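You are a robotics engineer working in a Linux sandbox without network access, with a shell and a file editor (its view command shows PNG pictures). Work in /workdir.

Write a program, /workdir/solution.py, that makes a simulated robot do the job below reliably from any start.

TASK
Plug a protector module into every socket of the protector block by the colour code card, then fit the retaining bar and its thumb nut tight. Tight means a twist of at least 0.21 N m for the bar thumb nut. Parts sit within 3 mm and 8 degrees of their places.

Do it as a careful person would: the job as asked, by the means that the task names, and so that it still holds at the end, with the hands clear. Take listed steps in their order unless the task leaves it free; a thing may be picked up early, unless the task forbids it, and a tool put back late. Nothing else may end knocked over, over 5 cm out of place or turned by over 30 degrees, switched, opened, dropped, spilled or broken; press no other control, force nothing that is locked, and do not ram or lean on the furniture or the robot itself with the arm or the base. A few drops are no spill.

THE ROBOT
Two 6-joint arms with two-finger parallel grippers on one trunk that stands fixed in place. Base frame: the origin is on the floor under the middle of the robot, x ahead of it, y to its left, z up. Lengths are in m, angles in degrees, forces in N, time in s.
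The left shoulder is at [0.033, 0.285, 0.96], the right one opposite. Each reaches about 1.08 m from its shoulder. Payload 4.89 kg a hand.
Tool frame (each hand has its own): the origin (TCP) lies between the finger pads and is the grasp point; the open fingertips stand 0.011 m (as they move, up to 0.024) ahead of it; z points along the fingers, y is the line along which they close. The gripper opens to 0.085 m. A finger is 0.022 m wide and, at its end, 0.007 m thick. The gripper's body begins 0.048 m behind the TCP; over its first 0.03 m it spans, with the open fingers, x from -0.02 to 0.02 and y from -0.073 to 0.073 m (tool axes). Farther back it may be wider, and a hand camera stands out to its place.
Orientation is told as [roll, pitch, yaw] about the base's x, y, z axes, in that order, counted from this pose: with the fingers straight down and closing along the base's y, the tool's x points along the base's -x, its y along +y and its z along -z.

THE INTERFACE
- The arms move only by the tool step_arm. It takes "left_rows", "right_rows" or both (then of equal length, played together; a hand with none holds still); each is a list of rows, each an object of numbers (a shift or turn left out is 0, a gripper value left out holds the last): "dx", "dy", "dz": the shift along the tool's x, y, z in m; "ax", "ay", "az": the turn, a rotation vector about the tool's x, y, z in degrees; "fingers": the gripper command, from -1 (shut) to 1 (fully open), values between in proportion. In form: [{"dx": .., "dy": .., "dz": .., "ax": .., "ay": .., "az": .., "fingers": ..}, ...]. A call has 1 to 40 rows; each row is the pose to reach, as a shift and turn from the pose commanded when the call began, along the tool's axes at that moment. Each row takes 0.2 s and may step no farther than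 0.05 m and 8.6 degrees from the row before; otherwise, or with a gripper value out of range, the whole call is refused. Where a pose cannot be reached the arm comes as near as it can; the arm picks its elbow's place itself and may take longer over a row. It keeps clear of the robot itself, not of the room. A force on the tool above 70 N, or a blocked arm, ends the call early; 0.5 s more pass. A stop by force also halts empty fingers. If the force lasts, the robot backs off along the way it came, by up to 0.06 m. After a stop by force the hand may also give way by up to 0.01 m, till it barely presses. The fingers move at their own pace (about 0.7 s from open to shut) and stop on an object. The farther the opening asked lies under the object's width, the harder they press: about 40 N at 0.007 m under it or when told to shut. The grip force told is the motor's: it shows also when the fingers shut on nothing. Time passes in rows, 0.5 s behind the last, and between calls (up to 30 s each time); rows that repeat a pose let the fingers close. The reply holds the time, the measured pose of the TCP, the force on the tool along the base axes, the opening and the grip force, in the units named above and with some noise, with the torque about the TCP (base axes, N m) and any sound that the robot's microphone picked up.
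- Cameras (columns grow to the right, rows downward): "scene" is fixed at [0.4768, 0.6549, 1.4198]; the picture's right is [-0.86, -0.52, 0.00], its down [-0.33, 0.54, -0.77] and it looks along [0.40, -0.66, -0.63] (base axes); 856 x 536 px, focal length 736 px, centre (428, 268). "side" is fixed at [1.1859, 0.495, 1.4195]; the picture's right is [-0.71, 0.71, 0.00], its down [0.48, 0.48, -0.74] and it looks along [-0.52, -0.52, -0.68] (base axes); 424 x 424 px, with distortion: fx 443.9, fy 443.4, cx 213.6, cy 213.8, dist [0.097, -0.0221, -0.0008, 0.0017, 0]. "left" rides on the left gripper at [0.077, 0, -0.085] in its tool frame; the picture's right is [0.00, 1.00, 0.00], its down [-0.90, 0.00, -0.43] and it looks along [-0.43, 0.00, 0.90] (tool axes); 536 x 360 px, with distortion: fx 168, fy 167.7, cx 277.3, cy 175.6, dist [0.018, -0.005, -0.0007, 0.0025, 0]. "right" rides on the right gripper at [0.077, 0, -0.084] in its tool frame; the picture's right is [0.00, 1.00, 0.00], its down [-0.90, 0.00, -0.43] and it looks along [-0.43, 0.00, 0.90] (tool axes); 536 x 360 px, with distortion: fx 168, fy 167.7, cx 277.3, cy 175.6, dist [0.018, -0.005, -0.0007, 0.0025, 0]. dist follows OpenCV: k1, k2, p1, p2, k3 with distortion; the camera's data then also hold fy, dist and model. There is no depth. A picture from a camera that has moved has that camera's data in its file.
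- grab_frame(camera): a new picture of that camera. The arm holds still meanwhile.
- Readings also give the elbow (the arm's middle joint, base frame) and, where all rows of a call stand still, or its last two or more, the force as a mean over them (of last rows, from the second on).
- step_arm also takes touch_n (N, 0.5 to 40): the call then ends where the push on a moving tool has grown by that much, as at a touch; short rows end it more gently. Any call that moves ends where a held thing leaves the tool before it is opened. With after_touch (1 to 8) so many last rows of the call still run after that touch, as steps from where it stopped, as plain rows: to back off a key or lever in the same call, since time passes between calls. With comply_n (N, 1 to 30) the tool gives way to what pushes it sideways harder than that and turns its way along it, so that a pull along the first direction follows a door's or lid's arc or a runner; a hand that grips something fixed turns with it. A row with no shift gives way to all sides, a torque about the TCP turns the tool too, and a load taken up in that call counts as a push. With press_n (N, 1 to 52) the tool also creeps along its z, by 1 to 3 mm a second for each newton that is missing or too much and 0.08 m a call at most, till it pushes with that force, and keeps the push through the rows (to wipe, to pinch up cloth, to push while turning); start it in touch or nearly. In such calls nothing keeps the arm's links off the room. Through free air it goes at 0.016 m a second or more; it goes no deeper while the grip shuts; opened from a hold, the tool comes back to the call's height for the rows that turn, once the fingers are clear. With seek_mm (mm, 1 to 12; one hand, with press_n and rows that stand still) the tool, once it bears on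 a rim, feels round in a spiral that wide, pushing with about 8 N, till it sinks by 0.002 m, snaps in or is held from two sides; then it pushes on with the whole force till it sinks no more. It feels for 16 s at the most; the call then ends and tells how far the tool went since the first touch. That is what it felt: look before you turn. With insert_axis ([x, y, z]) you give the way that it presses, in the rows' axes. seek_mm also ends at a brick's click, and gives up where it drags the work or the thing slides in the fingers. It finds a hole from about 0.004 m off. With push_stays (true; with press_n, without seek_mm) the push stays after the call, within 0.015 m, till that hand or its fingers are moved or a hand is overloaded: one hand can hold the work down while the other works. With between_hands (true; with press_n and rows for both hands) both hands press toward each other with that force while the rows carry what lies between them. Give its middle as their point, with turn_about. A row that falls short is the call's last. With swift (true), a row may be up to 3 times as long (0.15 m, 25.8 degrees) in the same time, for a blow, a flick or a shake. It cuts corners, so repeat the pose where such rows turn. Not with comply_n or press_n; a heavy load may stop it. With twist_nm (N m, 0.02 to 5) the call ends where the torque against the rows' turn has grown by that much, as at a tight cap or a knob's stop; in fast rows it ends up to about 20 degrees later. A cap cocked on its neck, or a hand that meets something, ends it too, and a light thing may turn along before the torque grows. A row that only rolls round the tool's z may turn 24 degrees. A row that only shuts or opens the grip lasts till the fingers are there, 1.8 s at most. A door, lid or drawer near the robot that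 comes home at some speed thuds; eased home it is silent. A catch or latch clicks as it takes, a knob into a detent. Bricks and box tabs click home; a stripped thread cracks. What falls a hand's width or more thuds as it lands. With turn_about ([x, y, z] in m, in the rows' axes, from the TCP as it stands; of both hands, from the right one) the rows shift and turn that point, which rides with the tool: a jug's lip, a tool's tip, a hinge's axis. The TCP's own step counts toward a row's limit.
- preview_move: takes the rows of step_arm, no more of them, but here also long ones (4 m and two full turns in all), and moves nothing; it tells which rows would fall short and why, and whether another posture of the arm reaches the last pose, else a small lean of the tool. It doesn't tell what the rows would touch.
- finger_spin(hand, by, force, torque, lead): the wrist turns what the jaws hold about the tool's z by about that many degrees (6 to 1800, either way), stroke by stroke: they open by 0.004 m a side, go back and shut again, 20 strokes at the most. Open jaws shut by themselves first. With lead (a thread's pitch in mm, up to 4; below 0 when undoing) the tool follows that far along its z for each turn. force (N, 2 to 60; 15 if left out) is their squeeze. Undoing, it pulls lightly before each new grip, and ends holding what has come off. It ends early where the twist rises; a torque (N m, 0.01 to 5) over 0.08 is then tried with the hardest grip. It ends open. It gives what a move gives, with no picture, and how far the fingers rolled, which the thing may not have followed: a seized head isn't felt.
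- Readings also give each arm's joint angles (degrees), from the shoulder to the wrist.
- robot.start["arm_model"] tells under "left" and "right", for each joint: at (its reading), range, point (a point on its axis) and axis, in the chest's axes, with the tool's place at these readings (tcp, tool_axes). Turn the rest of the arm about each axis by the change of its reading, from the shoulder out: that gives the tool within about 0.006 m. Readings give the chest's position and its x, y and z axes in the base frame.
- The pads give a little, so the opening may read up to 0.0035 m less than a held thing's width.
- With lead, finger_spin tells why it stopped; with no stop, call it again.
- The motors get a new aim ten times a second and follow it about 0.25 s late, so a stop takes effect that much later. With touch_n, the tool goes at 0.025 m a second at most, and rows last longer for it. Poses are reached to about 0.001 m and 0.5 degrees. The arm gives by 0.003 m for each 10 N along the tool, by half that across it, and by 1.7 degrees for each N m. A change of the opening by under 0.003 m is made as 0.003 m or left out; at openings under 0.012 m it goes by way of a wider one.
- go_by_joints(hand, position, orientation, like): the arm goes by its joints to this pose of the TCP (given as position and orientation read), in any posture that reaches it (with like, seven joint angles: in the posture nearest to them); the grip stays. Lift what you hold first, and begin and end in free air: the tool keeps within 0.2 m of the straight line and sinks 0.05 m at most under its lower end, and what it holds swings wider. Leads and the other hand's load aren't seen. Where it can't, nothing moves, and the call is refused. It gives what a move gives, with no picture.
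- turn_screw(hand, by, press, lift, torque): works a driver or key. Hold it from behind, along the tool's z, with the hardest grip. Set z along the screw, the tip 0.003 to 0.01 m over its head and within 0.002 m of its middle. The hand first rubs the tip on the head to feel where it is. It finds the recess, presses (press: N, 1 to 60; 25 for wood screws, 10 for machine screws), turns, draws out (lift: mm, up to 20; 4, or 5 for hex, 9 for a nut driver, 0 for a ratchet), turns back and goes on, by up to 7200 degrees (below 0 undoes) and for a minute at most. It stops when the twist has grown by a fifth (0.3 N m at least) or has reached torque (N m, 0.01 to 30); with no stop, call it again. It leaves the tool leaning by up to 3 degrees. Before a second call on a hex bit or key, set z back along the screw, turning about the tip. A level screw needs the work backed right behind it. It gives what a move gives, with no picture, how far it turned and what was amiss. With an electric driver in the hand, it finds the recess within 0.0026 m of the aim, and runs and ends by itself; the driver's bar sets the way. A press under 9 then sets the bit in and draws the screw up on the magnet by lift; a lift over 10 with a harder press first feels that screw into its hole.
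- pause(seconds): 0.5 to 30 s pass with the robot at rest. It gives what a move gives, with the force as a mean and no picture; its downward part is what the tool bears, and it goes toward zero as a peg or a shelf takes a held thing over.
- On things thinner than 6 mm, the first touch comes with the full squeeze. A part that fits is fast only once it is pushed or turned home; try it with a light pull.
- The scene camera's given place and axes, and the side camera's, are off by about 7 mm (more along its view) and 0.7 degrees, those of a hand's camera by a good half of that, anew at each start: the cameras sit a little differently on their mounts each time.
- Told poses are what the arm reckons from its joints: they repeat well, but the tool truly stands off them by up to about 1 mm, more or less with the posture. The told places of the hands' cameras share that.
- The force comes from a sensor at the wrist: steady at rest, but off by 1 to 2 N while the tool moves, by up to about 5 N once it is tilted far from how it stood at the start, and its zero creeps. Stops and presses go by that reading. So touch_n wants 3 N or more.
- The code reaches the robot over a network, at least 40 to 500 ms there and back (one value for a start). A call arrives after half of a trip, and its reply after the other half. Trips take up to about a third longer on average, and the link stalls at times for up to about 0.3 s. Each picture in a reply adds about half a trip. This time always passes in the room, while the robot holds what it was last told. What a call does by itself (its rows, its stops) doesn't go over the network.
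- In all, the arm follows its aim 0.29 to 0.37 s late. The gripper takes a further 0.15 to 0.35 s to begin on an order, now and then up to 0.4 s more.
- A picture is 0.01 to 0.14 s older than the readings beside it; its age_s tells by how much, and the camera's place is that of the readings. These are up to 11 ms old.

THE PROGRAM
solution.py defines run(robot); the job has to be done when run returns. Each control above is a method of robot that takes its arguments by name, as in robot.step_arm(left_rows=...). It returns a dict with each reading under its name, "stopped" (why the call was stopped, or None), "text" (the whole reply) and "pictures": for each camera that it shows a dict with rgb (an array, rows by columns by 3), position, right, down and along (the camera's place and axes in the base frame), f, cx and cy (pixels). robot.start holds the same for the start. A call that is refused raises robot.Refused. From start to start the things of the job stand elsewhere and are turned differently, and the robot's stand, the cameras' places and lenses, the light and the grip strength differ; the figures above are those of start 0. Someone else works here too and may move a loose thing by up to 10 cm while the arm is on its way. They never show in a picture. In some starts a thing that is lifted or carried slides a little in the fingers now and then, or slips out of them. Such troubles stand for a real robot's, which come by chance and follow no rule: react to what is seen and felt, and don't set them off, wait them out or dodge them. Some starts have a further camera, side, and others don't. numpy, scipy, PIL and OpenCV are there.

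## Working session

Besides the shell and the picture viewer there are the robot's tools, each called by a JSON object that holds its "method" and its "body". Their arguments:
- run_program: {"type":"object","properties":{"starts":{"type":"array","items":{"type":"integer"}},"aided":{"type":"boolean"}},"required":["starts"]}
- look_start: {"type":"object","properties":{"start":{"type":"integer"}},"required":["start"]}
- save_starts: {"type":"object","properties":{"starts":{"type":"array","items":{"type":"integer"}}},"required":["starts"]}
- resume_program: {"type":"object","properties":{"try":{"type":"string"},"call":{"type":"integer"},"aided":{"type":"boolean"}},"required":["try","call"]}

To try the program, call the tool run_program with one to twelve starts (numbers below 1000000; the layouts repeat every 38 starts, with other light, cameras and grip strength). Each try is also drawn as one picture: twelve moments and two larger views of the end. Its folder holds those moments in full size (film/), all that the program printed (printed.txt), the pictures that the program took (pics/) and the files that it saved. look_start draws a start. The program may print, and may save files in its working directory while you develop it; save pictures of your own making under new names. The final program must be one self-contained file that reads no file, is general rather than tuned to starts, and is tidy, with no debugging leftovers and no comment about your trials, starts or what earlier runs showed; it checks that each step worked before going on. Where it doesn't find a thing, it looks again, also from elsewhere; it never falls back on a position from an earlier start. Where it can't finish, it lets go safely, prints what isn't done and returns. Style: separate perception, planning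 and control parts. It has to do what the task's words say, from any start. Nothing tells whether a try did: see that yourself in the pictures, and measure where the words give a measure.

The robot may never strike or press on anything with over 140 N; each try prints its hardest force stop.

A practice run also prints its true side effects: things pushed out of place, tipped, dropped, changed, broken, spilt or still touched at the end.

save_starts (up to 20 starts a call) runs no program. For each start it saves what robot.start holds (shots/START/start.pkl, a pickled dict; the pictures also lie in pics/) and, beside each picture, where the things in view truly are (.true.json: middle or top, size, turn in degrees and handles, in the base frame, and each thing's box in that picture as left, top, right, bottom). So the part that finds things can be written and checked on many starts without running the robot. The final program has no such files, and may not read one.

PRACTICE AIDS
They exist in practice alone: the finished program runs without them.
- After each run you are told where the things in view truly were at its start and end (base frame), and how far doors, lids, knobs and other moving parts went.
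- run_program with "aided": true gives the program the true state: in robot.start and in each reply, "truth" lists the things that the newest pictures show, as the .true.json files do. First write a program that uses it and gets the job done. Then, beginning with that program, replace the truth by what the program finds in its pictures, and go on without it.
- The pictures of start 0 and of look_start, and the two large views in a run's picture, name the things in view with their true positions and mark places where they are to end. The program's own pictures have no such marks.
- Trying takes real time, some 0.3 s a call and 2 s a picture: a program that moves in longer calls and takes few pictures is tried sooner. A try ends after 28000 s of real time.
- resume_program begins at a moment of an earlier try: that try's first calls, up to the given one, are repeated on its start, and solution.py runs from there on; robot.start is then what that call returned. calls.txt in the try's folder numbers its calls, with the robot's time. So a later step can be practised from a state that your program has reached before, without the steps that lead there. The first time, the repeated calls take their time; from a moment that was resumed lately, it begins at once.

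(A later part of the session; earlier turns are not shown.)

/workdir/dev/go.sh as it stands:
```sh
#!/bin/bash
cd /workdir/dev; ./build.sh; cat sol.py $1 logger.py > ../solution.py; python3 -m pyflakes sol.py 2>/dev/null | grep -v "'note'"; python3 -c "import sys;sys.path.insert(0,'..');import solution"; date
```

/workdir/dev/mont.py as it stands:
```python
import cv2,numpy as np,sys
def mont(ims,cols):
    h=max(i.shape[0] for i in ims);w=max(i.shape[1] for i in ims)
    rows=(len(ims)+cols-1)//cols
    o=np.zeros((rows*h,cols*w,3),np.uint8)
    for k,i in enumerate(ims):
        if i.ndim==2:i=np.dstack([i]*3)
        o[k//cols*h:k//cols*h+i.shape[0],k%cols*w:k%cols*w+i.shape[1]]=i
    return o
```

```bash
cd /workdir; cat src/15_parts.py src/44_grasps.py src/60_control.py
```

```text
# ---- The parts, each in its own frame ----

BENCH_HEIGHT = 0.74  # nominal; measured again together with the block
LOW_CLUTTER = 62 * MM  # how high small things may stand on the part of the bench that was seen
TALL_CLUTTER = 110 * MM  # the same for the rest of it

# Block: the origin is the middle of its top face, x runs along the rows of sockets.
BLOCK_HEIGHT = 24 * MM
BLOCK_FACE = (214 * MM, 106 * MM)
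SOCKETS = [shift((column - 2.5) * 34 * MM, row * 19 * MM)
           for row in (1, -1) for column in range(6)]
POST_PITCH = 116 * MM
POSTS = [shift(k * POST_PITCH) for k in (-1, 0, 1)]
BLOCK_POSTS = union((box(11, 11, (-20, 21)) + box(5, 5, (21, top))).at(post)
                    for post, top in zip(POSTS, (32, 36, 32)))
BLOCK = box(250, 120, (-24, -20)) + box(214, 106, (-20, 0)) + BLOCK_POSTS

# Card: the origin is on the bench under the middle of its leaning face.
CARD_FACE = shift(z=51 * MM) @ turn("x", 55)
CARD_SIZE = (220 * MM, 120 * MM)
CARD = box(220, 120, (-3, 0)).at(CARD_FACE) + box(220, (0, 36), (0, 48))

# Module: the origin is between the pins, under the body; z points to the handle.
MODULE_CASE = box(20, 16, (0, 20)) + box(18, 7, (20, 38))
MODULE_PINS = pair(box((3.4, 5.6), 4, (-9, 0)))
MODULE = MODULE_CASE + MODULE_PINS
ON_FACE = shift(z=8 * MM) @ turn("x", -90) @ shift(z=-16 * MM)
ON_EDGE = raised(ON_FACE, 2 * MM) @ turn("z", 90)
ON_PINS = shift(z=9 * MM)

# Holder: the origin is the middle of its top face.
HOLDER_HEIGHT = 20 * MM
HOLDER = box(170, 124, (-20, 0))
POCKETS = [shift((column - 1.5) * 42 * MM, row * 42 * MM, -6 * MM)
           for row in (1, 0, -1) for column in range(4)]

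# Bar: the origin is the middle of its underside. It waits on a wooden rest.
BAR = box(250, 28, (0, 6))
BAR_TOP = shift(z=6 * MM)
REST_HEIGHT = 10 * MM
REST = pair(box((68, 86), 40, (-10, 4))) + box(150, 14, (-10, 0))

# Thumb nut: the origin is the middle of its foot.
NUT = drum(14, (0, 14)) + drum(26.6, (14, 25))
NUT_TOP = shift(z=25 * MM)
ON_RIM = shift(z=13.6 * MM) @ turn("x", -90) @ shift(z=-19.5 * MM)

# The tool frame when the fingers point straight down.
DOWN = turn("y", 180)
FULLY_OPEN = 0.085


def fingertip(opening):
    """How far the fingertips stand ahead of the TCP; they swing on a parallel linkage."""
    return 0.05715 * np.sqrt(1 - (opening / 0.1143 - 0.096) ** 2) - 0.0328


@functools.lru_cache
def finger_solid(opening):
    inner, tip = opening / 2 / MM, fingertip(opening) / MM
    return pair(box(22, (inner, inner + 7.5), (tip - 38, tip))
                + box(22, (inner, inner + 13.3), (tip - 38, tip - 5.7)))


@functools.lru_cache
def palm_solid(opening):
    inner, tip = opening / 2 / MM, fingertip(opening) / MM
    knuckle = box(28, (inner, inner + 31), (tip - 52, tip - 33))
    link = box(39, (-7, 32), (-4, 60)).at(
        shift(0, 13 * MM, -79 * MM) @ turn("x", -np.degrees(np.arcsin(opening / 0.1143 - 0.096))))
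    crank = box(22, (20, 70), (-88, -47))
    return pair(knuckle + link + crank) + box(76, 86, (-150, -72))


@functools.lru_cache
def hand_solid(opening):
    """The whole hand; all but the fingers is made larger, to keep it well clear."""
    camera = box((40, 106), 36, (-128, -75))
    wrist = box((-62, -30), 40, (-135, -72)) + box(86, 86, (-300, -150))
    return finger_solid(opening) + (palm_solid(opening) + camera + wrist).grown(3 * MM)


# ---- Ways to hold the things, and places to put them ----

@dataclass(eq=False)
class Grasp:
    style: str
    tool: np.ndarray  # the tool's pose in the thing's frame
    up: np.ndarray  # the thing's axis from which the fingers come
    width: float
    cost: float
    exact: bool  # whether the thing sits squarely on the pads
    squeeze: float = 12 * MM  # how far under the width the fingers are sent
    lands: bool = False  # whether the fingertips are set down on the thing before they shut


def pinches(style, point, closings, up, width, room, tilts, offsets=(0,), rolls=(0,), cost=0,
            exact=True, **options):
    """Grasps about a point of a thing, with that much room for the tips beyond it (in mm).

    A tilt turns the hand about the closing line, camera upward, and a roll leans it along that
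    line. An offset moves the hand across the closing line.
    """
    grasps = []
    for closing, tilt, offset, roll in itertools.product(closings, tilts, offsets, rolls):
        tool = (shift(*np.multiply(point, MM)) @ frame(closing, -up) @ shift(offset * MM)
                @ turn("x", roll) @ turn("y", tilt))
        along, across, ahead = np.abs(up @ tool[:3, :3])
        depth = (room - 11 * along - (width / 2 + 10) * across) / ahead
        grasps.append(Grasp(style, tool @ shift(z=depth * MM - fingertip(width * MM)), up,
                            width * MM, cost + tilt ** 2 / 40 + roll ** 2 / 3 + offset ** 2 / 10,
                            exact and not roll, **options))
    return grasps


def biting(solid, grasps):
    """Those grasps whose pads both meet enough of a solid; the less they do, the dearer."""
    pad = np.array([(x, 0, -z) for x in np.arange(-10.5, 11) for z in np.arange(0.5, 20)]) * MM
    kept = []
    for grasp in grasps:
        pads = (grasp.tool @ shift(0, side * (grasp.width / 2 - 2 * MM), fingertip(grasp.width))
                for side in (1, -1))
        area = min(solid.contains(apply(pose, pad)).sum() for pose in pads)
        if area >= 10:
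            kept.append(replace(grasp, cost=grasp.cost + 400 / area))
    return kept


LEANS, SPREAD = range(-30, 31, 10), range(-10, 11, 5)
LIGHTLY = dict(exact=False, squeeze=4.5 * MM)
GRASPS = {
    Module: biting(
        MODULE,
        pinches("handle", (0, 0, 30), [Y], UP, 7, 10, [0], lands=True)
        + pinches("handle", (0, 0, 30), [Y], UP, 7, 10, range(10, 51, 10), [5], lands=True)
        + pinches("handle", (0, 0, 30), [Y], UP, 7, 10, (-10, -20, -30), [-5], cost=8, lands=True)
        + pinches("edges", (0, 0, 6), [X, -X], Y, 20, 6, LEANS, (0, -5, 5))
        + pinches("edges", (0, 0, 10), [X, -X], Y, 20, 6.5, LEANS, (0, -7, 7, -13, 13),
                  (0, -7, 7, -14, 14), exact=False)
        + pinches("faces", (0, 0, 6), [Y, -Y], X, 16, 8, LEANS, (0, -5, 5), (0, -14, 14))
        + pinches("tab", (0, 0, 34), [X, -X], Y, 19, 3, LEANS, SPREAD, cost=15, exact=False)
        + pinches("tab", (0, 0, 34), [X, -X], Y, 19, 6.5, LEANS, SPREAD, (0, -7, 7, -14, 14),
                  cost=15, exact=False)
        + pinches("tab", (0, 0, 34), [Y, -Y], X, 7, 8, LEANS, cost=15, exact=False)
        + pinches("shoulder", (0, 6, 10), [UP, -UP], Y, 20, 2.5, LEANS, SPREAD, (0, -4, 4),
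                  cost=15, lands=True, **LIGHTLY)
        + pinches("ends", (0, 0, 14.5), [UP, -UP], Y, 47, 6.5, LEANS, SPREAD, (0, -5, 5), **LIGHTLY)
        + pinches("ends", (0, 0, 14.5), [UP, -UP], X, 47, 8, LEANS, (0, -7, 7), **LIGHTLY)),
    Bar: (
        pinches("end", (111, 0, 3), [Y], UP, 28, 11, range(-24, 49, 12))
        + pinches("end", (111, 0, 3), [Y], UP, 28, 2, (0, 8), cost=20)
        + pinches("end", (111, 0, 3), [Y], UP, 28, 12, range(-15, 46, 15), rolls=(-8, -4, 4, 8),
                  cost=120)
        + pinches("middle", (0, 0, 3), [Y], UP, 28, 2.3, [0], range(-75, 76, 25), cost=30)),
    Nut: (
        pinches("head", (0, 0, 19.5), [Y], UP, 27.5, 10, range(-30, 41, 10))
        + pinches("head", (0, 0, 19.5), [Y], UP, 27.5, 4, [0], cost=10)
        + pinches("hub", (0, 0, 1), [X, -X], Y, 14, 8, LEANS[1:-1], (0, -4, 4))
        + pinches("rim", (0, 0, 22), [X, -X], Y, 27.5, 7, LEANS[1:-1], (0, -5, 5), (0, -10, 10))
        + pinches("foot", (0, 0, 4), [Y], -UP, 14, 5, LEANS[1:-1])),
}
HAND_OVERS = {"edges": "handle", "faces": "handle", "hub": "head", "foot": "rim"}
SPINNING_GRASP, = pinches("head", (0, 0, 19.5), [Y], UP, 27.5, 6, [0])


@dataclass(eq=False)
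class Seat:
    support: type
    offset: np.ndarray  # the pose of what sits there, in the support's frame
    depth: float = 0.0  # how far a thing is guided on its way in; zero for open ground
    snaps: bool = False  # whether it takes a firm push
    cost: float = 0.0

    def pose(self, world):
        return world.one(self.support).pose @ self.offset

    def holds(self, thing, world):
        return thing.offset(self.pose(world)) < 2.5 * MM and thing.fast == self.snaps


SOCKET_SEATS = [Seat(Block, socket, 9 * MM, snaps=True) for socket in SOCKETS]
BAR_SEAT = Seat(Block, shift(z=21 * MM), 17 * MM)
NUT_SEAT = Seat(Block, shift(z=33 * MM), 3 * MM)  # at the start of the thread
NUT_HOME = Seat(Block, shift(z=27 * MM))  # down on the bar
THREAD_PITCH = 1 * MM

# Where a thing can be put down to be taken again, by the other hand or with another grasp.
SHELF = [level(x * MM, y * MM, 0, yaw) for x in (-42, 0, 42) for y in (-21, 21) for yaw in (-90, 90)]
RELAYS = {
    Module: ([Seat(Holder, pocket, 6 * MM) for pocket in POCKETS]
             + [Seat(Holder, spot @ lie) for spot in SHELF for lie in (ON_FACE, ON_EDGE)]
             + [Seat(Holder, spot @ ON_PINS, cost=60) for spot in SHELF]),
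    Bar: [Seat(Holder, shift(y=y * MM)) for y in (-40, 0, 40)],
    Nut: [Seat(Holder, spot @ lie) for spot in SHELF for lie in (np.eye(4), ON_RIM)],
}


@dataclass(frozen=True)
class Step:
    """A hand takes hold of a thing or, if a seat is given, puts it there."""
    thing: Thing
    hand: str
    grasp: Grasp
    seat: Seat = None

    @property
    def kind(self):
        return self.thing, self.hand, self.grasp.style, self.seat


@dataclass(order=True)
class Access:
    """How a step is done: with which of the thing's like poses, and how far the fingers open."""
    cost: float
    pose: np.ndarray = field(compare=False, default=None)
    opening: float = 0.0
    giver: np.ndarray = field(compare=False, default=None)  # the other tool, in a hand-over


class Router:
    """Finds the steps that bring a thing to a seat: straight, from hand to hand or by a relay."""

    HAND_OVER, RELAY, FAILURE, CROWDING = 30, 45, 25, 150  # on the scale of the grasps' costs

    def __init__(self, planner):
        self.planner, self.world = planner, planner.world
        self.failures = Counter()

    def next_step(self, goals):
        route = self.route(goals)
        note("route", route)
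        return route[0] if route else None

    def set_aside(self, thing):
        """The next step in putting a thing down on the holder."""
        return self.next_step({seat: [thing] for seat in RELAYS[type(thing)]})

    def make_room(self, things):
        """The first step in taking the nut from beside some things, if it lies there."""
        nut = self.world.one(Nut)
        if nut and nut not in things and nut.support is None:
            if nut.shape().gap(union(thing.shape() for thing in things), 0.06) < 0.06:
                return self.set_aside(nut)
        return None

    def awkwardness(self, step):
        return step.grasp.cost + self.effort(step)

    def route(self, goals):
        """The cheapest steps that fill one of the goals, a dict from seats to fitting things."""
        queue, order, done = [], itertools.count(), set()

        def offer(cost, steps, checked=False):
            heapq.heappush(queue, (cost, next(order), steps, checked))

        if self.world.hold:
            offer(0, [self.world.hold], checked=True)
        else:
            for thing in dict.fromkeys(itertools.chain(*goals.values())):
                for hand, grasp in itertools.product(HANDS, GRASPS[type(thing)]):
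                    offer(grasp.cost, [Step(thing, hand, grasp)])
        while queue:
            cost, _, steps, checked = heapq.heappop(queue)
            last = steps[-1]
            state = (last.thing.name, last.seat or (last.hand, last.grasp))
            if state in done or np.isinf(cost):
                continue
            if not checked:
                offer(cost + self.effort(*steps[:-3:-1]), steps, checked=True)
            elif last.seat in goals:
                return steps[1:] if self.world.hold else steps
            else:
                done.add(state)
                for extra, step in self.sequels(last, goals):
                    offer(cost + extra, steps + [step])
        return None

    def sequels(self, last, goals):
        """The steps that may follow one, each with the least that it costs."""
        thing, grasp = last.thing, last.grasp
        if last.seat:
            for hand, other in itertools.product(HANDS, GRASPS[type(thing)]):
                yield other.cost, Step(thing, hand, other)
            return
        for seat in [seat for seat in goals if thing in goals[seat]] + RELAYS[type(thing)]:
            if self.world.one(seat.support) and (grasp.exact or not seat.depth):
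                extra = self.crowding(seat, thing) if seat in goals else self.RELAY + seat.cost
                yield extra, Step(thing, last.hand, grasp, seat)
        for other in GRASPS[type(thing)]:
            if grasp.exact and other.style == HAND_OVERS.get(grasp.style):
                yield self.HAND_OVER + other.cost, Step(thing, OTHER[last.hand], other)

    def crowding(self, seat, thing):
        """Seats beside a loose module are filled last, so as not to hem that in."""
        return self.CROWDING * any(
            other is not thing and not other.fast
            and distance(other.pose, seat.pose(self.world)) < 0.075
            for other in self.world.all(Module))

    def effort(self, step, before=None):
        """What a step costs after another, over its least; infinite if it cannot be done."""
        if step.seat:
            access = self.access(step, step.seat.pose(self.world))
        elif before is None:
            access = self.access(step, step.thing.pose)
        elif before.seat:
            access = self.access(step, before.seat.pose(self.world))
        else:
            access = self.meeting(before, step)
        failures = self.failures[step.kind]
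        return access.cost + self.FAILURE * failures if failures < 4 else np.inf

    def access(self, step, pose, joints=None):
        """The best way for the fingers to come to, or leave, the step's thing at a pose."""
        thing, grasp, arm = step.thing, step.grasp, self.planner.arms[step.hand]
        poses, best = pose @ thing.symmetries, Access(np.inf)
        poses = poses[poses[:, 2, :3] @ grasp.up > 0.55]
        if not len(poses):
            return best
        tools = poses @ grasp.tool
        laden = finger_solid(grasp.width) + thing.solid.at(inv(grasp.tool))
        rise = distance(tools[0], self.planner.hover(tools[0], laden))
        costs = arm.strain([tools, raised(tools, rise)]).max(0) + 5 * norm(pose[:3, 3] - arm.base)
        if joints is not None:
            costs += 0.03 * np.nan_to_num(np.abs(arm.joints(tools) - joints).max(-1))
        if np.isinf(costs).all():
            return best
        if step.seat:
            around = self.world.shapes([thing, self.world.one(step.seat.support)])
            if thing.solid.at(pose).gap(around) < (-MM if step.seat.depth else 2.5 * MM):
                return best
        neighbours, obstacles = self.world.shapes([thing]), self.world.obstacles(0, [thing])
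        for k in np.argsort(costs):
            for play in (5 * MM, 3 * MM, 1.5 * MM):
                opening = grasp.width + 2 * play
                if (costs[k] + self.risk(play) < best.cost
                        and hand_solid(opening).at(tools[k]).gap(obstacles, 2 * MM) > 0.4 * MM):
                    room = finger_solid(opening).at(raised(tools[k], 3 * MM)).gap(neighbours, play)
                    best = min(best, Access(costs[k] + self.risk(room), poses[k], opening))
        return best

    @staticmethod
    def risk(room):
        return 80 * max(0, 1 - room / (4.5 * MM)) ** 2

    def meeting(self, giver, taker):
        """Where two hands meet, low over the work, to pass a thing from one grasp to another."""
        held = giver.grasp.tool
        middle = np.mean([thing.place for thing in self.world.all((Block, Holder))], 0)
        choices = np.array(list(itertools.product((0, 0.04, 0.08), (0, -20, 20), (0, 20, 40))))
        side = turn("z", 180 * (giver.hand == "left")) @ DOWN
        spots = np.array([level(middle[0] - back, middle[1], self.world.bench + 0.12, yaw)
                          @ turn("y", -pitch) @ side for back, yaw, pitch in choices])
        opening, best = taker.grasp.width + 14 * MM, Access(np.inf)
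        for flip in taker.thing.symmetries:
            taken = flip @ taker.grasp.tool
            solids = hand_solid(giver.grasp.width).at(held), hand_solid(opening).at(taken)
            room = Boxes.gap(*solids, 5 * MM)
            if room < MM:
                continue
            poses = spots @ inv(frame(held[:3, 2] - taken[:3, 2], held[:3, 2] + taken[:3, 2]))
            costs = (self.planner.arms[giver.hand].strain(poses @ held)
                     + self.planner.arms[taker.hand].strain(poses @ taken)
                     + np.abs(choices) @ (50, 0.1, 0.1) + self.risk(room) / 2)
            for k in np.argsort(costs):
                if costs[k] < best.cost and union(solids).at(poses[k]).gap(
                        self.world.obstacles(LOW_CLUTTER), 0.012) > 0.01:
                    best = Access(costs[k], poses[k] @ flip, opening, poses[k] @ held)
        return best


# ======================================================================================
# Control
# ======================================================================================

class Rig:
    """The robot's calls in terms of poses. Every move counts from the measured pose."""

    ROW_TIME, MOST_ROWS = 0.2, 40

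    def __init__(self, robot):
        self.robot, self.reading = robot, robot.start
        self.sounds = ""
        self.told_mounts = {
            hand: inv(self.pose(hand)) @ Picture(robot.start["pictures"][hand]).told
            for hand in HANDS}
        self.mounts = dict(self.told_mounts)

    def call(self, control, **arguments):
        try:
            self.reading = getattr(self.robot, control)(**arguments)
        except self.robot.Refused as refusal:
            raise Trouble(f"the robot refused a move ({refusal})") from refusal
        self.sounds += f" {self.reading.get('heard', '')}"
        return self.reading["stopped"]

    def pose(self, hand):
        roll, pitch, yaw = self.reading[f"{hand}_orientation"]
        return (level(*self.reading[f"{hand}_position"], yaw)
                @ turn("y", pitch) @ turn("x", roll) @ DOWN)

    def joints(self, hand):
        return np.delete(self.reading[f"{hand}_joint angles"], 2)

    def opening(self, hand):
        return float(np.clip(self.reading[f"{hand}_grip_width"], 0, FULLY_OPEN))

    def frame(self, camera):
        return self.robot.grab_frame(camera=camera)["pictures"][camera]

    def picture(self, camera):
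        if camera not in HANDS:
            return Picture(self.frame(camera))
        return Picture(self.frame(camera), camera, self.pose(camera), self.opening(camera),
                       self.mounts)

    def play(self, hand, poses, opening=None, **options):
        """Sends one row for each pose; tells why the arm stopped early, if it did."""
        origin = self.pose(hand)
        for first in range(0, len(poses), self.MOST_ROWS):
            batch, rows = poses[first:first + self.MOST_ROWS], []
            for pose in batch:
                step = motion_of(inv(origin) @ pose)
                values = map(float, np.r_[step[:3], np.degrees(step[3:])])
                rows.append(dict(zip(("dx", "dy", "dz", "ax", "ay", "az"), values)))
                if opening is not None:
                    rows[-1]["fingers"] = float(np.clip(2 * opening / FULLY_OPEN - 1, -1, 1))
            stopped = self.call("step_arm", **{f"{hand}_rows": rows}, **options)
            if stopped:
                return stopped
            origin = batch[-1]
        return None

    def follow(self, hand, path, speed=0.2, opening=None, **options):
        """Moves through the poses of a path, starting and ending softly."""
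        path = [self.pose(hand), *path]
        marks = np.cumsum([0] + [max(distance(a, b) / (speed * self.ROW_TIME), angle(a, b) / 8.2,
                                     1e-6) for a, b in zip(path, path[1:])])
        steps = np.r_[0.5, np.ones(max(0, int(np.ceil(marks[-1] - 1.25)))), 0.55, 0.2, 0]
        poses = []
        for mark in np.cumsum(steps) / steps.sum() * marks[-1]:
            k = min(np.searchsorted(marks, mark), len(path) - 1)
            poses.append(between(path[k - 1], path[k],
                                 (mark - marks[k - 1]) / (marks[k] - marks[k - 1])))
        return self.play(hand, poses, opening, **options)

    def feel(self, hand, goal, force=4, speed=0.024, then=()):
        """Moves straight to a pose; tells whether it touched something on the way."""
        start = self.pose(hand)
        count = int(max(distance(start, goal) / (speed * self.ROW_TIME), angle(start, goal) / 4)) + 1
        poses = [between(start, goal, (k + 1) / count) for k in range(count)]
        return bool(self.play(hand, [*poses, *then], touch_n=force))

    def aimed(self, hand, tool, point):
        """A pose that meets a point as the given one does, but with the hand turned as it is.

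        The arm ignores very small turns, so the last stretch to a goal is a pure shift.
        """
        pose = self.pose(hand)
        return shift(*point - apply(pose @ inv(tool), point)) @ pose

    def grip(self, hand, opening):
        self.play(hand, [self.pose(hand)], opening)
        return self.opening(hand)
```

```bash
cd /workdir/dev; ./go.sh; cat ts.py; python ts.py "[('015*start13',410,(.811,-.216,.752)),('015*start10',212,(.733,.189,.748))]"
```

```text
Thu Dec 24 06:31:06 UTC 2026
# show the close-ups of a study that ended at call n
from lg import *
def study_of(run,n):
    L=load(run);P=pics(L);p=[p for p in P if p.e['n']<=n][-1];P=pics(L,p.e['mounts']);Q=[p for p in P if p.e['n']<=n][-5:]
    sn=Q[-1].e['world'];w=world_from(sn);k,c,pose,sup=sn['missing'][0];t=Module(pose,c) if k=='Module' else globals()[k](pose)
    return w,t,Q
if __name__=='__main__':
  ims=[]
  for run,n,spot in eval(sys.argv[1]):
    w,t,Q=study_of(run,n);spot=np.array(spot);f=w.make_out(t,Q,spot);t.pose=f.pose;print(run,n,f.score,f.count,f.pose[:3,2],t.shape().gap(w.obstacles(0)),[(x['centre'],x['tilt']) for x in Q[-1].e['truth'] if norm(x['centre']-spot)<.03])
    ims+=[overlay(p,[t],p.project(spot),(40,40),4) for p in Q]
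  out(ims,5)
015*start13 410 0.2903452441113459 483 [-0.776 -0.371  0.51 ] -0.004626356546423141 [([0.811, -0.216, 0.752], 180)]
015*start10 212 0.5449650309934986 380 [0.999 0.025 0.041] 0.0006866141062658801 [([0.733, 0.189, 0.748], 90)]
```

View /workdir/dev/v/s.png

```text
The path /workdir/dev/v/s.png does not exist. Please provide a valid path.
```

```bash
cd /workdir; cat dev/lg.py; ls v
```

```text
import pickle,glob,sys,time
sys.path.insert(0,'/workdir/dev')
from sol import *
from mont import mont
np.set_printoptions(suppress=True,precision=3,linewidth=200)
def rundirs(pat): return sorted(glob.glob(f'/workdir/runs/{pat}'),key=lambda d:(d.split('/')[-1][:3],int(d.split('start')[-1].split('_')[0])))
def load(d):
    if not d.startswith('/'): d=rundirs(d)[-1]
    return pickle.load(open(d+'/log.pkl','rb'))
def pics(L,mounts=None):
    P=[e for e in L if e['kind']=='pic']
    if mounts is None: mounts=dict(P[0]['mounts'])
    out=[]
    for e in P:
        d=dict(e['data']);d['rgb']=cv2.imdecode(d['rgb'],1)
        p=Picture(d,e['cam'] if e['cam'] in HANDS else None,e['tool'],e['opening'],mounts);p.e=e;out.append(p)
    return out
def named(truth,n): return [t for t in truth if n in t['name']]
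def zoom(p,c,r,s):
    M=np.array([[s,0,-(c[0]-r[0])*s],[0,s,-(c[1]-r[1])*s]],float)
    return cv2.warpAffine(np.clip(p.rgb[...,::-1],0,255).astype(np.uint8),M,(int(2*r[0]*s),int(2*r[1]*s)),flags=cv2.INTER_CUBIC),(lambda uv:(np.asarray(uv)-(np.array(c)-r))*s)
def wire(im,f,p,B,col=(0,255,255)):
    for C in B.corners():
        for i in range(8):
            for b in(1,2,4):
                if not i&b:
                    uv=f(p.project(np.linspace(C[i],C[i|b],6)));cv2.polylines(im,[np.round(uv*16).astype(np.int32)],False,col,1,cv2.LINE_AA,4)
def out(ims,cols): cv2.imwrite('/workdir/v/s.png',mont(ims,cols))
def true_mount(Q,B):
    h=Q[0].hand;M=Q[0].mounts;told=M[h].copy()
    for slack in (9,3):
        marks=[socket_marks(p,B,slack*MM) for p in Q]
        V=[(p,*map(np.array,zip(*m))) for p,m in zip(Q,marks) if len(m)>=3]
        def f(v):
            M[h]=told@motion(v[:6]);return np.r_[np.concatenate([p.project(apply(B,a)+v[6:])-b for p,a,b in V]).ravel()/.3,v[6:]/.0005]
        r=least_squares(f,np.zeros(9),x_scale=.005,loss='soft_l1');e=f(r.x)
    return r.x*1000,np.median(abs(e))*.3,len(e)//2
def grid(im,step,every=10):
    H,W=im.shape[:2];im=np.ascontiguousarray(np.clip(im,0,255).astype(np.uint8))
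    for x in range(-200,201,every):
        for y in range(-200,201,every):
            cv2.circle(im,(int(round((W-1)/2+x*MM/step)),int(round((H-1)/2-y*MM/step))),2 if x%50==0 and y%50==0 else 1,(0,0,255),-1)
    return im
def overlay(p,things,c=None,r=None,s=1.5):
    if c is None: c=p.size/2;r=p.size/2
    im,f=zoom(p,c,r,s);im=np.ascontiguousarray((255*(im/255.)**.75).astype(np.uint8))
    for t in things:
        for u in f(p.project(t.edges(t.pose,p.eye)[:,0])): cv2.circle(im,tuple(np.round(u).astype(int)),1,(255,0,255),-1)
    return im
def world_from(sn):
    w=World();w.bench=sn['bench']
    for k,c,pose,sup in sn['things']:
        t=globals()[k](pose,c) if k=='Module' else globals()[k](pose);w.put(t,pose);t.sup=sup
    for t in w.things: t.support=None if t.sup=='NoneType' else w.one(globals()[t.sup])
    return w

def topview(w,c=None,k=1400,size=(700,700)):
    H=w.one(Holder).place if c is None else c;im=np.full((*size,3),255,np.uint8)
    f=lambda p:np.round(np.c_[size[1]/2-(p[:,1]-H[1])*k,size[0]/2-(p[:,0]-H[0])*k]*16).astype(np.int32)
    for t in w.things:
        for C in t.shape().corners():
            cv2.polylines(im,[cv2.convexHull(f(C))],True,(0,0,255) if isinstance(t,Module) and t.support is None else (0,120,200) if isinstance(t,Rest) else (0,0,0),1,cv2.LINE_AA,4)
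    return im,f
m0.png
m1.png
m2.png
s.png
s1.png
z.png
```

View /workdir/v/s.png

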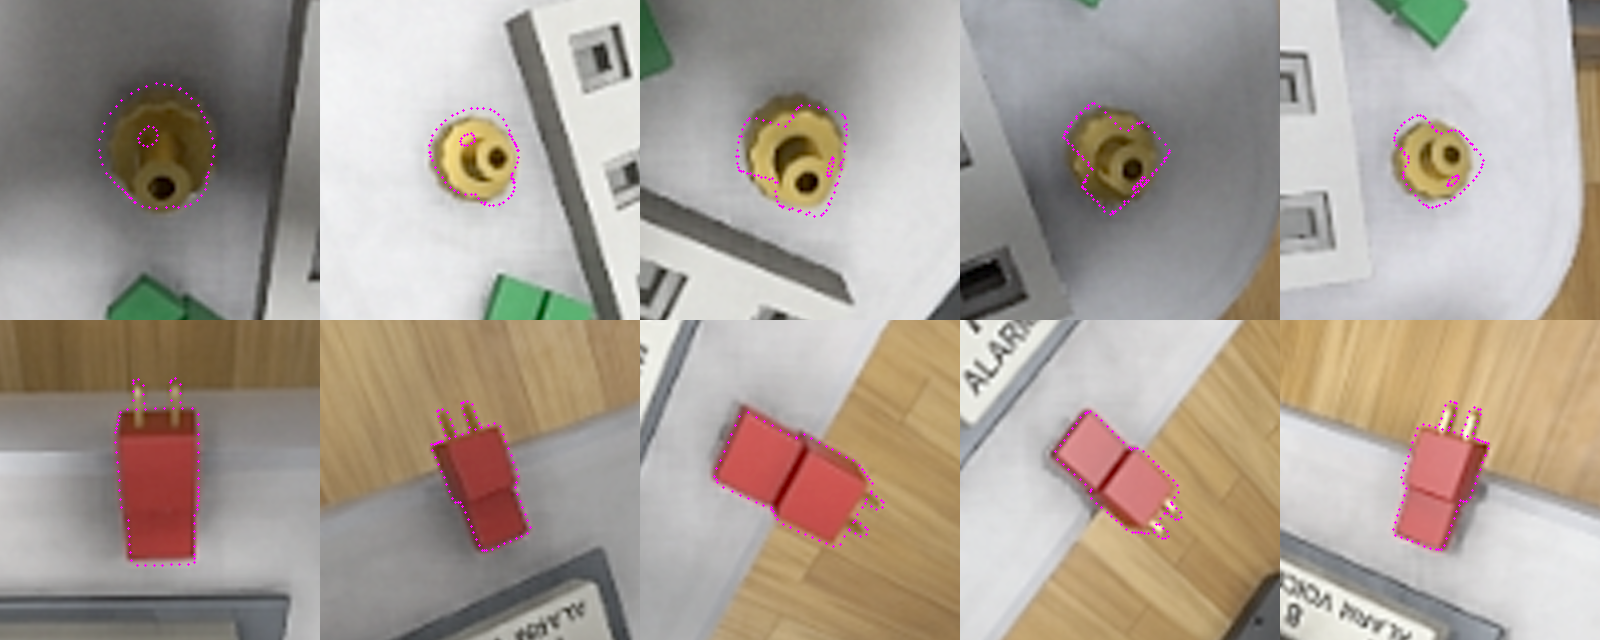

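```bash
cd /workdir; grep -h "studied" runs/01[2-5]_*/out.txt | awk '{$1="";print}' | sort | head -90; cat src/21_outline.py
```

```text
 t103 studied black module 0.74/382 moved [-146. -114.4 -12.4 41.6 102.7 103.3] err(-1.0 -0.2 -0.8 0.5° tilt 90) 8
 t103 studied black module 0.84/378 moved [-153.4 -71.4 -11.8 77.8 -55. -53. ] err(0.6 -0.0 -0.4 -0.8° tilt 90) 4
 t1039 studied thumb nut 0.12/484 moved [-166.6 -41.7 86.4 -14.2 -129.7 -113.9] err(-170.5 -11.7 73.2 49.3° tilt 180) 1
 t1042 studied red module 0.41/328 moved [-22.8 6.2 -4.7 86.9 99.2 32.2] err(3.2 3.0 7.9 -88.4° tilt 39) 1
 t1054 studied red module 0.27/277 moved [-94. 250.9 -41.2 -21.2 157.1 29.1] err(217.1 92.0 -12.3 12.2° tilt 0) 1
 t1072 studied black module 0.87/379 moved [-12.2 0.4 -51.4 0.2 -0.4 178.7] err(-1.2 -0.0 -0.7 0.0° tilt 90) 10
 t1093 studied red module 0.54/378 moved [ 1.1 -96.3 -71.4 -5.4 122.7 127.6] err(-1.6 -0.4 1.9 -0.3° tilt 90) 2
 t1102 studied blue module 0.33/365 moved [ 193.4 -18.9 -164.8 98. 90.7 -57.1] err(165.1 -189.8 -27.3 0.3° tilt 0) 1
 t1104 studied thumb nut 0.31/586 moved [-12.4 -5.3 4.5 16. 74. 78.3] err(-1.6 3.0 -2.5 -12.0° tilt 180) 4
 t1111 studied red module 0.03/136 moved [ 114. 152.4 -25.7 79.1 6.8 -128. ] err(109.5 -33.1 23.0 46.7° tilt 0) 2
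 t1121 studied thumb nut 0.13/573 moved [-89. 61.7 75.7 37.1 -65.6 16.8] err(-97.4 55.9 67.4 43.3° tilt 180) 4
 t1141 studied blue module 0.27/93 moved [125.8 231.7 93.7 30.9 -29.3 84.7] err(93.8 14.7 -7.5 -0.8° tilt 0) 4
 t1158 studied blue module 0.23/106 moved [126.9 233.9 99. 43.9 40.7 -88. ] err(93.7 16.2 -5.5 -2.9° tilt 0) 4
 t1159 studied red module 0.54/381 moved [ 0.7 -96.1 -72.2 -1.6 124.2 129.2] err(-1.4 -0.1 1.1 -0.4° tilt 90) 1
 t1166 studied red module 0.85/258 moved [ -2.1 1.2 6.6 -60.9 1.1 168.3] err(0.5 -0.2 0.2 -0.5° tilt 39) 1
 t1187 studied thumb nut 0.08/385 moved [-47.6 176.8 67.8 3.2 -4.2 -4. ] err(-66.2 176.6 68.7 57.7° tilt 180) 2
 t1199 studied blue module 0.31/367 moved [ 199.3 -52.4 -196.5 -51.8 15.3 91.7] err(167.3 -208.5 -28.8 -5.8° tilt 0) 1
 t1225 studied thumb nut 0.09/541 moved [-169.9 29.8 87.4 112.3 9.6 42.7] err(-166.9 11.7 71.9 89.4° tilt 180) 1
 t1226 studied blue module 0.35/364 moved [ 192.7 -25.3 -166.1 107.7 102.7 -39.8] err(165.5 -195.5 -28.2 -6.4° tilt 0) 3
 t1242 studied blue module 0.28/368 moved [227.4 67.6 -77.6 99. 86.5 -45.4] err(199.0 -66.6 -27.1 36.8° tilt 0) 3
 t126 studied black module 0.88/277 moved [ -0.4 0.3 -50.1 0.2 1. -179.7] err(0.6 0.6 -0.0 0.0° tilt 0) 5
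 t1262 studied black module 0.15/363 moved [ 161.4 -43.1 -67. -45.1 -149.6 -11.5] err(-63.6 -16.6 42.0 -7.1° tilt 0) 4
 t1282 studied blue module 0.30/364 moved [190.2 294.7 145.2 -11.3 -24.2 -96.5] err(154.8 108.4 -25.0 -19.8° tilt 0) 2
 t1283 studied black module 0.23/355 moved [ 182.1 -38.5 -15.2 104.1 -107.9 -25. ] err(-10.7 0.0 39.8 73.3° tilt 0) 4
 t1287 studied thumb nut 0.27/451 moved [ -5.1 -12.1 -1. -16.2 54.9 86.5] err(-1.3 -2.8 -4.8 -16.9° tilt 180) 4
 t1299 studied blue module 0.26/326 moved [187.3 267.4 154.5 126.9 120.2 -17.8] err(152.9 70.3 -12.7 -2.5° tilt 0) 2
 t1304 studied thumb nut 0.09/547 moved [-95.2 69.1 86.6 101.6 -31.3 22.2] err(-95.9 58.0 71.8 45.9° tilt 180) 4
 t1330 studied black module 0.31/224 moved [229.5 -74.7 -57.2 81.3 -41.4 43.9] err(-1.8 30.5 -6.5 88.3° tilt 0) 5
 t1346 studied black module 0.15/362 moved [ 95.2 -47.2 -171.8 -56.8 94.4 -28.4] err(-169.4 2.9 39.3 56.0° tilt 0) 5
 t1379 studied thumb nut 0.11/559 moved [-168.3 34.7 88.1 104.2 -33.2 17.7] err(-173.1 12.8 72.6 47.2° tilt 180) 2
 t1384 studied blue module 0.26/92 moved [125.5 231.8 93.4 31.2 -28.6 85. ] err(93.7 14.6 -7.8 -0.8° tilt 0) 3
 t1398 studied thumb nut 0.10/375 moved [-43.2 178.3 66.4 -8.2 -13.6 155.2] err(-64.2 177.8 67.1 38.1° tilt 180) 2
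 t1401 studied blue module 0.34/365 moved [192.5 319. 172.1 110.7 91.1 -56.1] err(155.1 117.2 -27.7 44.6° tilt 0) 3
 t1404 studied black module 0.13/365 moved [-173.5 -27.9 86.4 -22.7 33.8 -15.7] err(-113.5 -210.8 40.7 -5.1° tilt 0) 4
 t1423 studied black module 0.18/294 moved [-175.2 -18.6 149.1 56.8 -28.4 52.1] err(-72.4 -253.3 30.6 89.3° tilt 0) 4
 t1430 studied thumb nut 0.32/623 moved [ 13.1 -3.1 4.8 95.4 13.3 -132.8] err(0.2 -0.0 -2.7 86.1° tilt 180) 2
 t1444 studied blue module 0.31/357 moved [ 196.7 -50.4 -193.3 -45.6 30.6 94.7] err(167.3 -204.0 -28.9 -62.9° tilt 0) 1
 t1455 studied thumb nut 0.02/588 moved [ -9. -81.4 3.2 57.3 22. -14.3] err(0.1 -85.7 -2.3 60.8° tilt 180) 2
 t146 studied black module 0.94/185 moved [ 0.1 0. -0.7 -2.6 0.2 179.8] err(-0.0 0.1 0.3 -0.9° tilt 0) 7
 t1464 studied black module 0.17/344 moved [-284.9 -21.1 200.3 -46.7 -54. 21.1] err(-106.1 -381.1 41.7 -84.6° tilt 0) 2
 t1466 studied thumb nut 0.81/371 moved [ 0.1 0. -28.6 -0.2 -1.2 38.4] err(0.4 0.6 0.6 29.3° tilt 0) 8
 t1470 studied blue module 0.22/276 moved [ 182.5 -52.8 -161. -119. -108. -44.2] err(159.6 -200.6 -17.4 0.1° tilt 0) 2
 t1481 studied black module 0.14/367 moved [-183.5 -25.7 54.6 -6.7 -144.1 -6.5] err(-173.2 -199.8 41.9 -0.8° tilt 0) 2
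 t1488 studied blue module 0.23/375 moved [ 217.7 31.6 -115.8 -21.4 42.2 69.2] err(194.1 -91.2 -30.4 -81.4° tilt 0) 2
 t1518 studied thumb nut 0.33/537 moved [-8.4 9.1 5. 50.3 48.1 34.6] err(0.2 2.1 -1.9 -68.7° tilt 180) 4
 t1521 studied blue module 0.12/348 moved [184.7 164.7 115. 78.1 98.1 -5.7] err(162.6 -30.1 39.2 -21.5° tilt 0) 1
 t1536 studied thumb nut 0.10/474 moved [-96.2 90.2 76.1 61.9 -47.5 25. ] err(-103.0 76.8 67.4 50.5° tilt 180) 4
 t1554 studied blue module 0.10/271 moved [157. 222.7 171.2 130.9 -67.4 10. ] err(123.0 47.7 35.9 68.4° tilt 0) 2
 t1571 studied blue module 0.22/113 moved [126.5 232.6 94.7 29. -35.9 84.4] err(93.2 15.2 -7.4 1.4° tilt 0) 2
 t166 studied black module 0.89/190 moved [ -1.3 0.4 -0.5 -1.8 -0.1 179.2] err(0.2 -1.0 0.6 -1.5° tilt 0) 10
 t166 studied red module 0.46/269 moved [ 0.7 0.9 -31.6 -63.8 4.8 166.6] err(-0.2 -0.6 0.7 0.4° tilt 43) 1
 t168 studied black module 0.28/188 moved [ 0.9 0.2 -27.5 1.7 -0.4 -177.6] err(-0.8 -0.2 0.0 2.3° tilt 0) 5
 t1686 studied black module 0.18/357 moved [-90.6 -31.7 114.4 14.4 -57. -53.7] err(-56.0 -175.3 36.8 75.1° tilt 0) 4
 t1703 studied black module 0.15/322 moved [-103.1 -95. 128.4 -14.2 -51. -2.2] err(-52.3 -190.5 -27.1 -87.8° tilt 0) 4
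 t1758 studied black module 0.16/206 moved [ 219.2 -110.5 -73.9 -24.7 18.5 -79.8] err(-7.9 31.0 -26.3 -34.2° tilt 0) 4
 t1779 studied black module -0.13/282 moved [186.4 -68.6 -27.1 33.1 -38.4 -71.2] err(-2.2 -3.3 10.3 -62.9° tilt 0) 4
 t180 studied blue module 0.73/335 moved [ -13.3 -3.5 -70.7 104.5 10.6 -130.6] err(-1.4 0.7 -0.5 9.8° tilt 76) 3
 t1817 studied black module 0.14/353 moved [ 82.8 -34.3 -158.6 -12.3 108.4 -41.6] err(-166.0 -16.2 43.2 81.1° tilt 0) 1
 t186 studied black module 0.08/356 moved [ -73.9 -208.1 33.1 -14.3 86.8 109.4] err(-154.7 -4.1 69.2 -36.2° tilt 90) 5
 t1860 studied black module 0.15/353 moved [-238.6 -32.5 97.4 -30. -45.5 11.9] err(-157.2 -283.1 34.6 -80.1° tilt 0) 1
 t1899 studied black module 0.17/359 moved [-288.5 -8.5 195.8 -19. -52.3 45.6] err(-108.6 -383.6 46.6 82.3° tilt 0) 3
 t1918 studied black module 0.17/346 moved [-73.8 -74.3 174.3 89.3 -96.6 -51. ] err(-11.8 -186.3 -9.7 -62.9° tilt 0) 3
 t195 studied red module 0.15/177 moved [-224.5 97. 27.1 -1.3 178.2 20.4] err(140.8 -52.7 26.4 -2.3° tilt 0) 1
 t200 studied blue module 0.81/194 moved [ -0.1 0.4 0.2 -1.5 -0.2 179.1] err(0.6 -0.3 1.2 -0.2° tilt 0) 2
 t206 studied black module 0.31/181 moved [ -0.3 0.2 -29.9 -1. 0.3 179.9] err(0.7 0.4 0.7 0.3° tilt 0) 6
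 t2097 studied black module 0.34/230 moved [ -80.5 -15.5 30.3 -125.8 -123.4 -1.5] err(2.8 -30.4 -9.5 90.0° tilt 0) 8
 t2114 studied black module 0.33/253 moved [-145.6 -25.3 37.9 41.9 -0.8 -1.6] err(-18.7 0.1 24.4 -0.7° tilt 0) 8
 t2176 studied black module 0.41/90 moved [-259.7 160.3 43.8 0.6 57.9 -4. ] err(136.0 3.3 27.2 -4.7° tilt 0) 8
 t2193 studied black module 0.43/275 moved [ -46.6 188.5 41.2 1. -156.1 -13.7] err(170.9 -55.1 2.8 4.1° tilt 0) 8
 t2238 studied black module 0.23/205 moved [-279.3 -49. 27.2 1.3 174.9 3.9] err(-34.6 -4.1 -12.5 0.1° tilt 0) 4
 t224 studied black module 0.29/258 moved [-137.3 74.1 -30.8 70.6 64.8 -66.8] err(-47.2 36.6 5.0 80.9° tilt 90) 6
 t225 studied black module 0.90/190 moved [ -0.3 0.1 0.6 -2.1 -0.3 180. ] err(1.0 -0.0 1.5 -0.9° tilt 0) 5
 t2256 studied black module 0.21/338 moved [-248.4 -35.6 57.2 70.6 -107.9 -28.3] err(-23.0 12.1 23.3 78.9° tilt 0) 4
 t2295 studied black module 0.14/301 moved [ 292.1 -40.3 62.5 108.5 -126.8 -50.2] err(-10.5 -397.6 25.1 77.7° tilt 0) 1
 t2336 studied black module 0.17/346 moved [-11.4 -10.2 60.8 96.5 17.6 140.6] err(10.2 -113.4 40.5 -32.3° tilt 0) 2
 t2357 studied black module 0.14/354 moved [320.2 -63.4 60.8 -20.7 -85.7 -90.1] err(-25.1 -427.0 38.7 37.4° tilt 0) 2
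 t2539 studied black module 0.35/270 moved [ -71.7 154. 23.6 -108. -133.9 0.8] err(176.8 -112.6 -16.0 -77.3° tilt 0) 8
 t2560 studied black module 0.15/330 moved [151.5 201.9 63.5 88.2 -13.2 15.2] err(211.9 -337.3 38.5 2.2° tilt 0) 8
 t2606 studied black module 0.30/219 moved [-259.5 -37.3 25.9 -13. -32.7 -173.1] err(-12.8 1.2 14.0 2.5° tilt 1) 6
 t2623 studied black module 0.08/277 moved [-259.1 -73. 30.5 63.2 -88.5 -54.6] err(-15.1 16.3 2.1 85.0° tilt 1) 6
 t2671 studied black module 0.12/350 moved [-231.6 -150.4 70. 10.1 122. 55.3] err(-84.3 -2.3 39.7 -30.0° tilt 0) 5
 t2695 studied black module 0.21/313 moved [ 79.8 -81.5 40.8 -98.7 115. 50.9] err(-10.4 -266.7 4.7 75.9° tilt 0) 5
 t272 studied green module 0.30/279 moved [ -3. -0.6 19. 40.7 166.2 15.1] err(-0.0 -1.7 16.8 -27.4° tilt 0) 1
 t273 studied green module 0.78/344 moved [ 9.8 -5.1 -67.6 42. 83.9 31.3] err(0.4 -0.4 -0.6 -1.2° tilt 92) 2
 t2740 studied black module 0.14/325 moved [ 54.4 -114.7 56.9 8.6 52.9 62.4] err(-48.7 -254.0 40.8 80.7° tilt 0) 4
 t2759 studied black module 0.13/324 moved [203.5 -63.9 43.2 -9.7 66.9 161.7] err(9.6 -391.1 28.1 -1.3° tilt 0) 4
 t286 studied red module 0.34/361 moved [ -39.9 195.3 -40.9 130.2 5.5 -120.6] err(151.4 4.1 -16.7 12.0° tilt 0) 1
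 t300 studied red module 0.77/189 moved [ -1. 0.1 -0.3 -3.1 1.9 -179.1] err(0.3 0.1 -0.1 -0.1° tilt 0) 1
 t328 studied black module 0.88/189 moved [ 0.1 -0.3 -0.3 -0.2 -0.4 2.3] err(-0.3 -0.3 0.0 0.4° tilt 0) 10
 t360 studied blue module 0.85/189 moved [-0.8 -0.1 0. -0. -1.4 -1.1] err(0.5 -0.1 0.3 -0.1° tilt 0) 2
# ---- Fitting the outline of a model to the edges in pictures ----

# Weights of red, green and blue under which a surface stands out from its surroundings.
HUES = {"black": (-0.33, -0.33, -0.33), "blue": (-1.0, 0.0, 0.8), "red": (0.8, -0.5, -0.5),
        "green": (-0.9, 1.2, -0.5), "brass": (0.5, 0.35, -1.0), "any": (0.0, 0.0, 0.0)}


def edge(start, end, outward, hue, spacing=2.5):
    """Rows of (point, direction, outward side, hue) along a straight edge, given in mm."""
    start, end = np.array(start, float), np.array(end, float)
    count = max(1, round(norm(end - start) / spacing))
    points = start + (end - start) * (np.arange(count)[:, None] + 0.7) / (count + 0.4)
    rest = [(end - start) / norm(end - start), outward, HUES[hue]]
    return np.concatenate([points[:, None] * MM, np.tile(rest, (count, 1, 1))], 1)


def polygon(corners, hue, spacing=2.5):
    """The edges of a level polygon, whose corners run anticlockwise."""
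    corners = np.c_[corners, np.zeros(len(corners))]
    return np.concatenate([edge(a, b, np.cross(b - a, (0, 0, 1)) / norm(b - a), hue, spacing)
                           for a, b in zip(corners, np.roll(corners, -1, 0))])


def rectangle(width, height, hue, spacing=2.5):
    return polygon(np.array([(-1, -1), (1, -1), (1, 1), (-1, 1)]) * (width, height) / 2,
                   hue, spacing)


def circle(diameter, hue, count=12):
    around = np.linspace(0, 2 * np.pi, count, endpoint=False)
    radius = diameter / 2 / np.cos(np.pi / count)
    return polygon(radius * np.c_[np.cos(around), np.sin(around)], hue, diameter)


def placed(edges, *poses):
    """The edges once at each of the poses."""
    return np.concatenate([np.concatenate([apply(pose, edges[:, :1]),
                                           edges[:, 1:3] @ pose[:3, :3].T, edges[:, 3:]], 1)
                           for pose in poses])


@functools.cache
def creases(solid):
    """Points along the edges of a solid's boxes, with the normals of both adjoining faces."""
    rows = []
    for pose, half in zip(solid.poses, solid.halves):
        for along, first, second in itertools.product(range(3), (-1, 1), (-1, 1)):
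            run, a, b = np.roll(np.eye(3), -along, 0) * [[1], [first], [second]]
            line = edge((a + b - run) * half / MM, (a + b + run) * half / MM, a, "any")
            rows.append(placed(line, pose))
            rows[-1][:, 3] = pose[:3, :3] @ b
    return np.concatenate(rows)


def silhouette(solid, pose, eye, hue, whole=None):
    """The edges that bound a solid (or that part of a whole) as seen from a point."""
    eye, rows = apply(inv(pose), eye), creases(solid)
    facing = np.einsum("nk,nfk->nf", eye - rows[:, 0], rows[:, 2:])
    rows = rows[facing.prod(1) < 0]
    outward = np.cross(rows[:, 1], rows[:, 0] - eye)
    side = np.sign(np.sum(outward * rows[:, 2:].sum(1), 1))
    rows[:, 2], rows[:, 3] = outward * (side / norm(outward, axis=1))[:, None], HUES[hue]
    free = np.isinf((whole or solid).hit(eye, rows[:, 0] + 0.6 * MM * rows[:, 2] - eye))
    return placed(rows[free], pose)


class Probe:
    """What a picture shows on short lines across the visible ones of some edges."""

    STEP = 0.5  # pixels between samples

    def __init__(self, picture, edges, reach, screens=Boxes(), margin=1.5 * MM):
        edges = edges[picture.shows(edges[:, 0] + 0.3 * MM * edges[:, 2], screens, margin)]
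        self.picture, self.points, self.count = picture, edges[:, 0], len(edges)
        if not self.count:
            return
        self.pixels = picture.project(self.points)
        along, outward = (picture.project(self.points + 0.1 * MM * edges[:, k]) - self.pixels
                          for k in (1, 2))
        across = along[:, ::-1] * (1, -1) / (norm(along, axis=1, keepdims=True) + 1e-12)
        self.normals = across * np.sign(np.sum(across * outward, 1, keepdims=True))
        near = norm(self.points - picture.eye, axis=1).min()
        self.middle = int((2 * reach * picture.focal[0] / near + 5) / self.STEP)
        offsets = np.arange(-self.middle, self.middle + 1)[:, None] * self.STEP
        colours = sample(picture.light, self.pixels[:, None] + offsets * self.normals[:, None])
        slopes = -np.gradient(colours, self.STEP, axis=1)
        self.slope = np.where(edges[:, 3].any(1, keepdims=True),
                              np.einsum("ntc,nc->nt", slopes, edges[:, 3]),
                              np.abs(slopes).mean(2))
        bright = np.maximum(maximum_filter1d(colours.max(2), 11), 1e-3)
        faint = 0.05 * bright + 0.008 * np.sqrt(bright)
        self.strength = self.slope / np.hypot(maximum_filter1d(np.abs(self.slope), 11), faint)
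        self.strength = maximum_filter1d(np.maximum(self.strength, 0) ** 2, 3)

    def shifts(self, points):
        """How far other places of the points lie along the lines, in pixels."""
        return np.sum((self.picture.project(points) - self.pixels) * self.normals, -1)

    def support(self, shifts):
        """How much of an edge, from 0 to 1, each line shows at a shift."""
        index = np.clip(np.rint(shifts / self.STEP).astype(int) + self.middle, 0, 2 * self.middle)
        return self.strength[np.arange(self.count), index]

    def peaks(self, shifts):
        """The shifts of the nearest edges, and the trust in them."""
        lines, index = np.arange(self.count), np.arange(1, 2 * self.middle)
        before, at, after = self.slope[:, :-2], self.slope[:, 1:-1], self.slope[:, 2:]
        away = (index - self.middle) * self.STEP - np.reshape(shifts, (-1, 1))
        trust = self.strength[:, 1:-1] * (at >= before) * (at > after) * np.exp(-away ** 2 / 5)
        best = trust.argmax(1)
        before, at, after = before[lines, best], at[lines, best], after[lines, best]
        fine = np.clip((after - before) / (2 * (2 * at - before - after) + 1e-9), -0.5, 0.5)
        return (best + 1 + fine - self.middle) * self.STEP, trust[lines, best]


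@dataclass(order=True)
class Fit:
    """A fitted pose, the share of its outline that is borne out, and the count of points seen."""
    score: float
    pose: np.ndarray = field(compare=False)
    count: int = 0


def slack(reach, degrees, plane):
    """Freedom to shift in a plane and to turn about its z axis, as small motions."""
    moves = [shift(x=reach), shift(y=reach), turn("z", degrees)][:3 if degrees else 2]
    return [(plane, motion_of(move)) for move in moves]


def level_slack(pose, reach, degrees):
    return slack(reach, degrees, shift(*pose[:3, 3]))


def fit(pictures, outline, pose, freedom, screens=Boxes(), margin=1.5 * MM):
    """Moves a pose within its freedom till outline(pose, picture) lies on the pictures' edges."""
    def moved(amounts):
        steps = [plane @ motion(amount * vector) @ inv(plane)
                 for amount, (plane, vector) in zip(amounts, freedom)]
        return functools.reduce(np.matmul, steps)

    amounts, units = np.zeros(len(freedom)), np.eye(len(freedom))
    reach = sum(norm(vector[:3]) / 2 + 0.04 * norm(vector[3:]) for _, vector in freedom)
    for coarse in (True, True, False):
        guess = moved(amounts) @ pose
        probes = [Probe(p, outline(guess, p), reach * coarse, screens, margin) for p in pictures]
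        probes = [probe for probe in probes if probe.count]
        if sum(probe.count for probe in probes) < 6:
            return Fit(0.0, pose)
        rates = [np.array([probe.shifts(apply(moved(one / 20), probe.points)) * 20
                           for one in units]) for probe in probes]
        step = np.zeros(len(freedom))
        if coarse:
            counts = np.clip(np.ceil(np.quantile(np.abs(np.hstack(rates)), 0.9, axis=1)), 1, 14)
            counts[3:] = 0
            grid = np.array(list(itertools.product(
                *(np.arange(-n, n + 1) / max(n, 1) for n in counts))))
            scores = np.hstack([probe.support((grid - amounts) @ rate)
                                for probe, rate in zip(probes, rates)])
            step = grid[np.argmax(scores.mean(1) - 0.02 * np.sum(grid ** 2, 1))] - amounts
        peaks, trust = np.hstack([probe.peaks(step @ rate) for probe, rate in zip(probes, rates)])
        rate = np.hstack(rates)
        for _ in range(4):
            weighted = rate * trust / (0.25 + (peaks - step @ rate) ** 2)
            step = np.linalg.solve(weighted @ rate.T + 4 * units, weighted @ peaks - 4 * amounts)
        amounts += step
    support = np.hstack([probe.support(step @ rate) for probe, rate in zip(probes, rates)])
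    return Fit(support.mean(), moved(amounts) @ pose, len(support))
```

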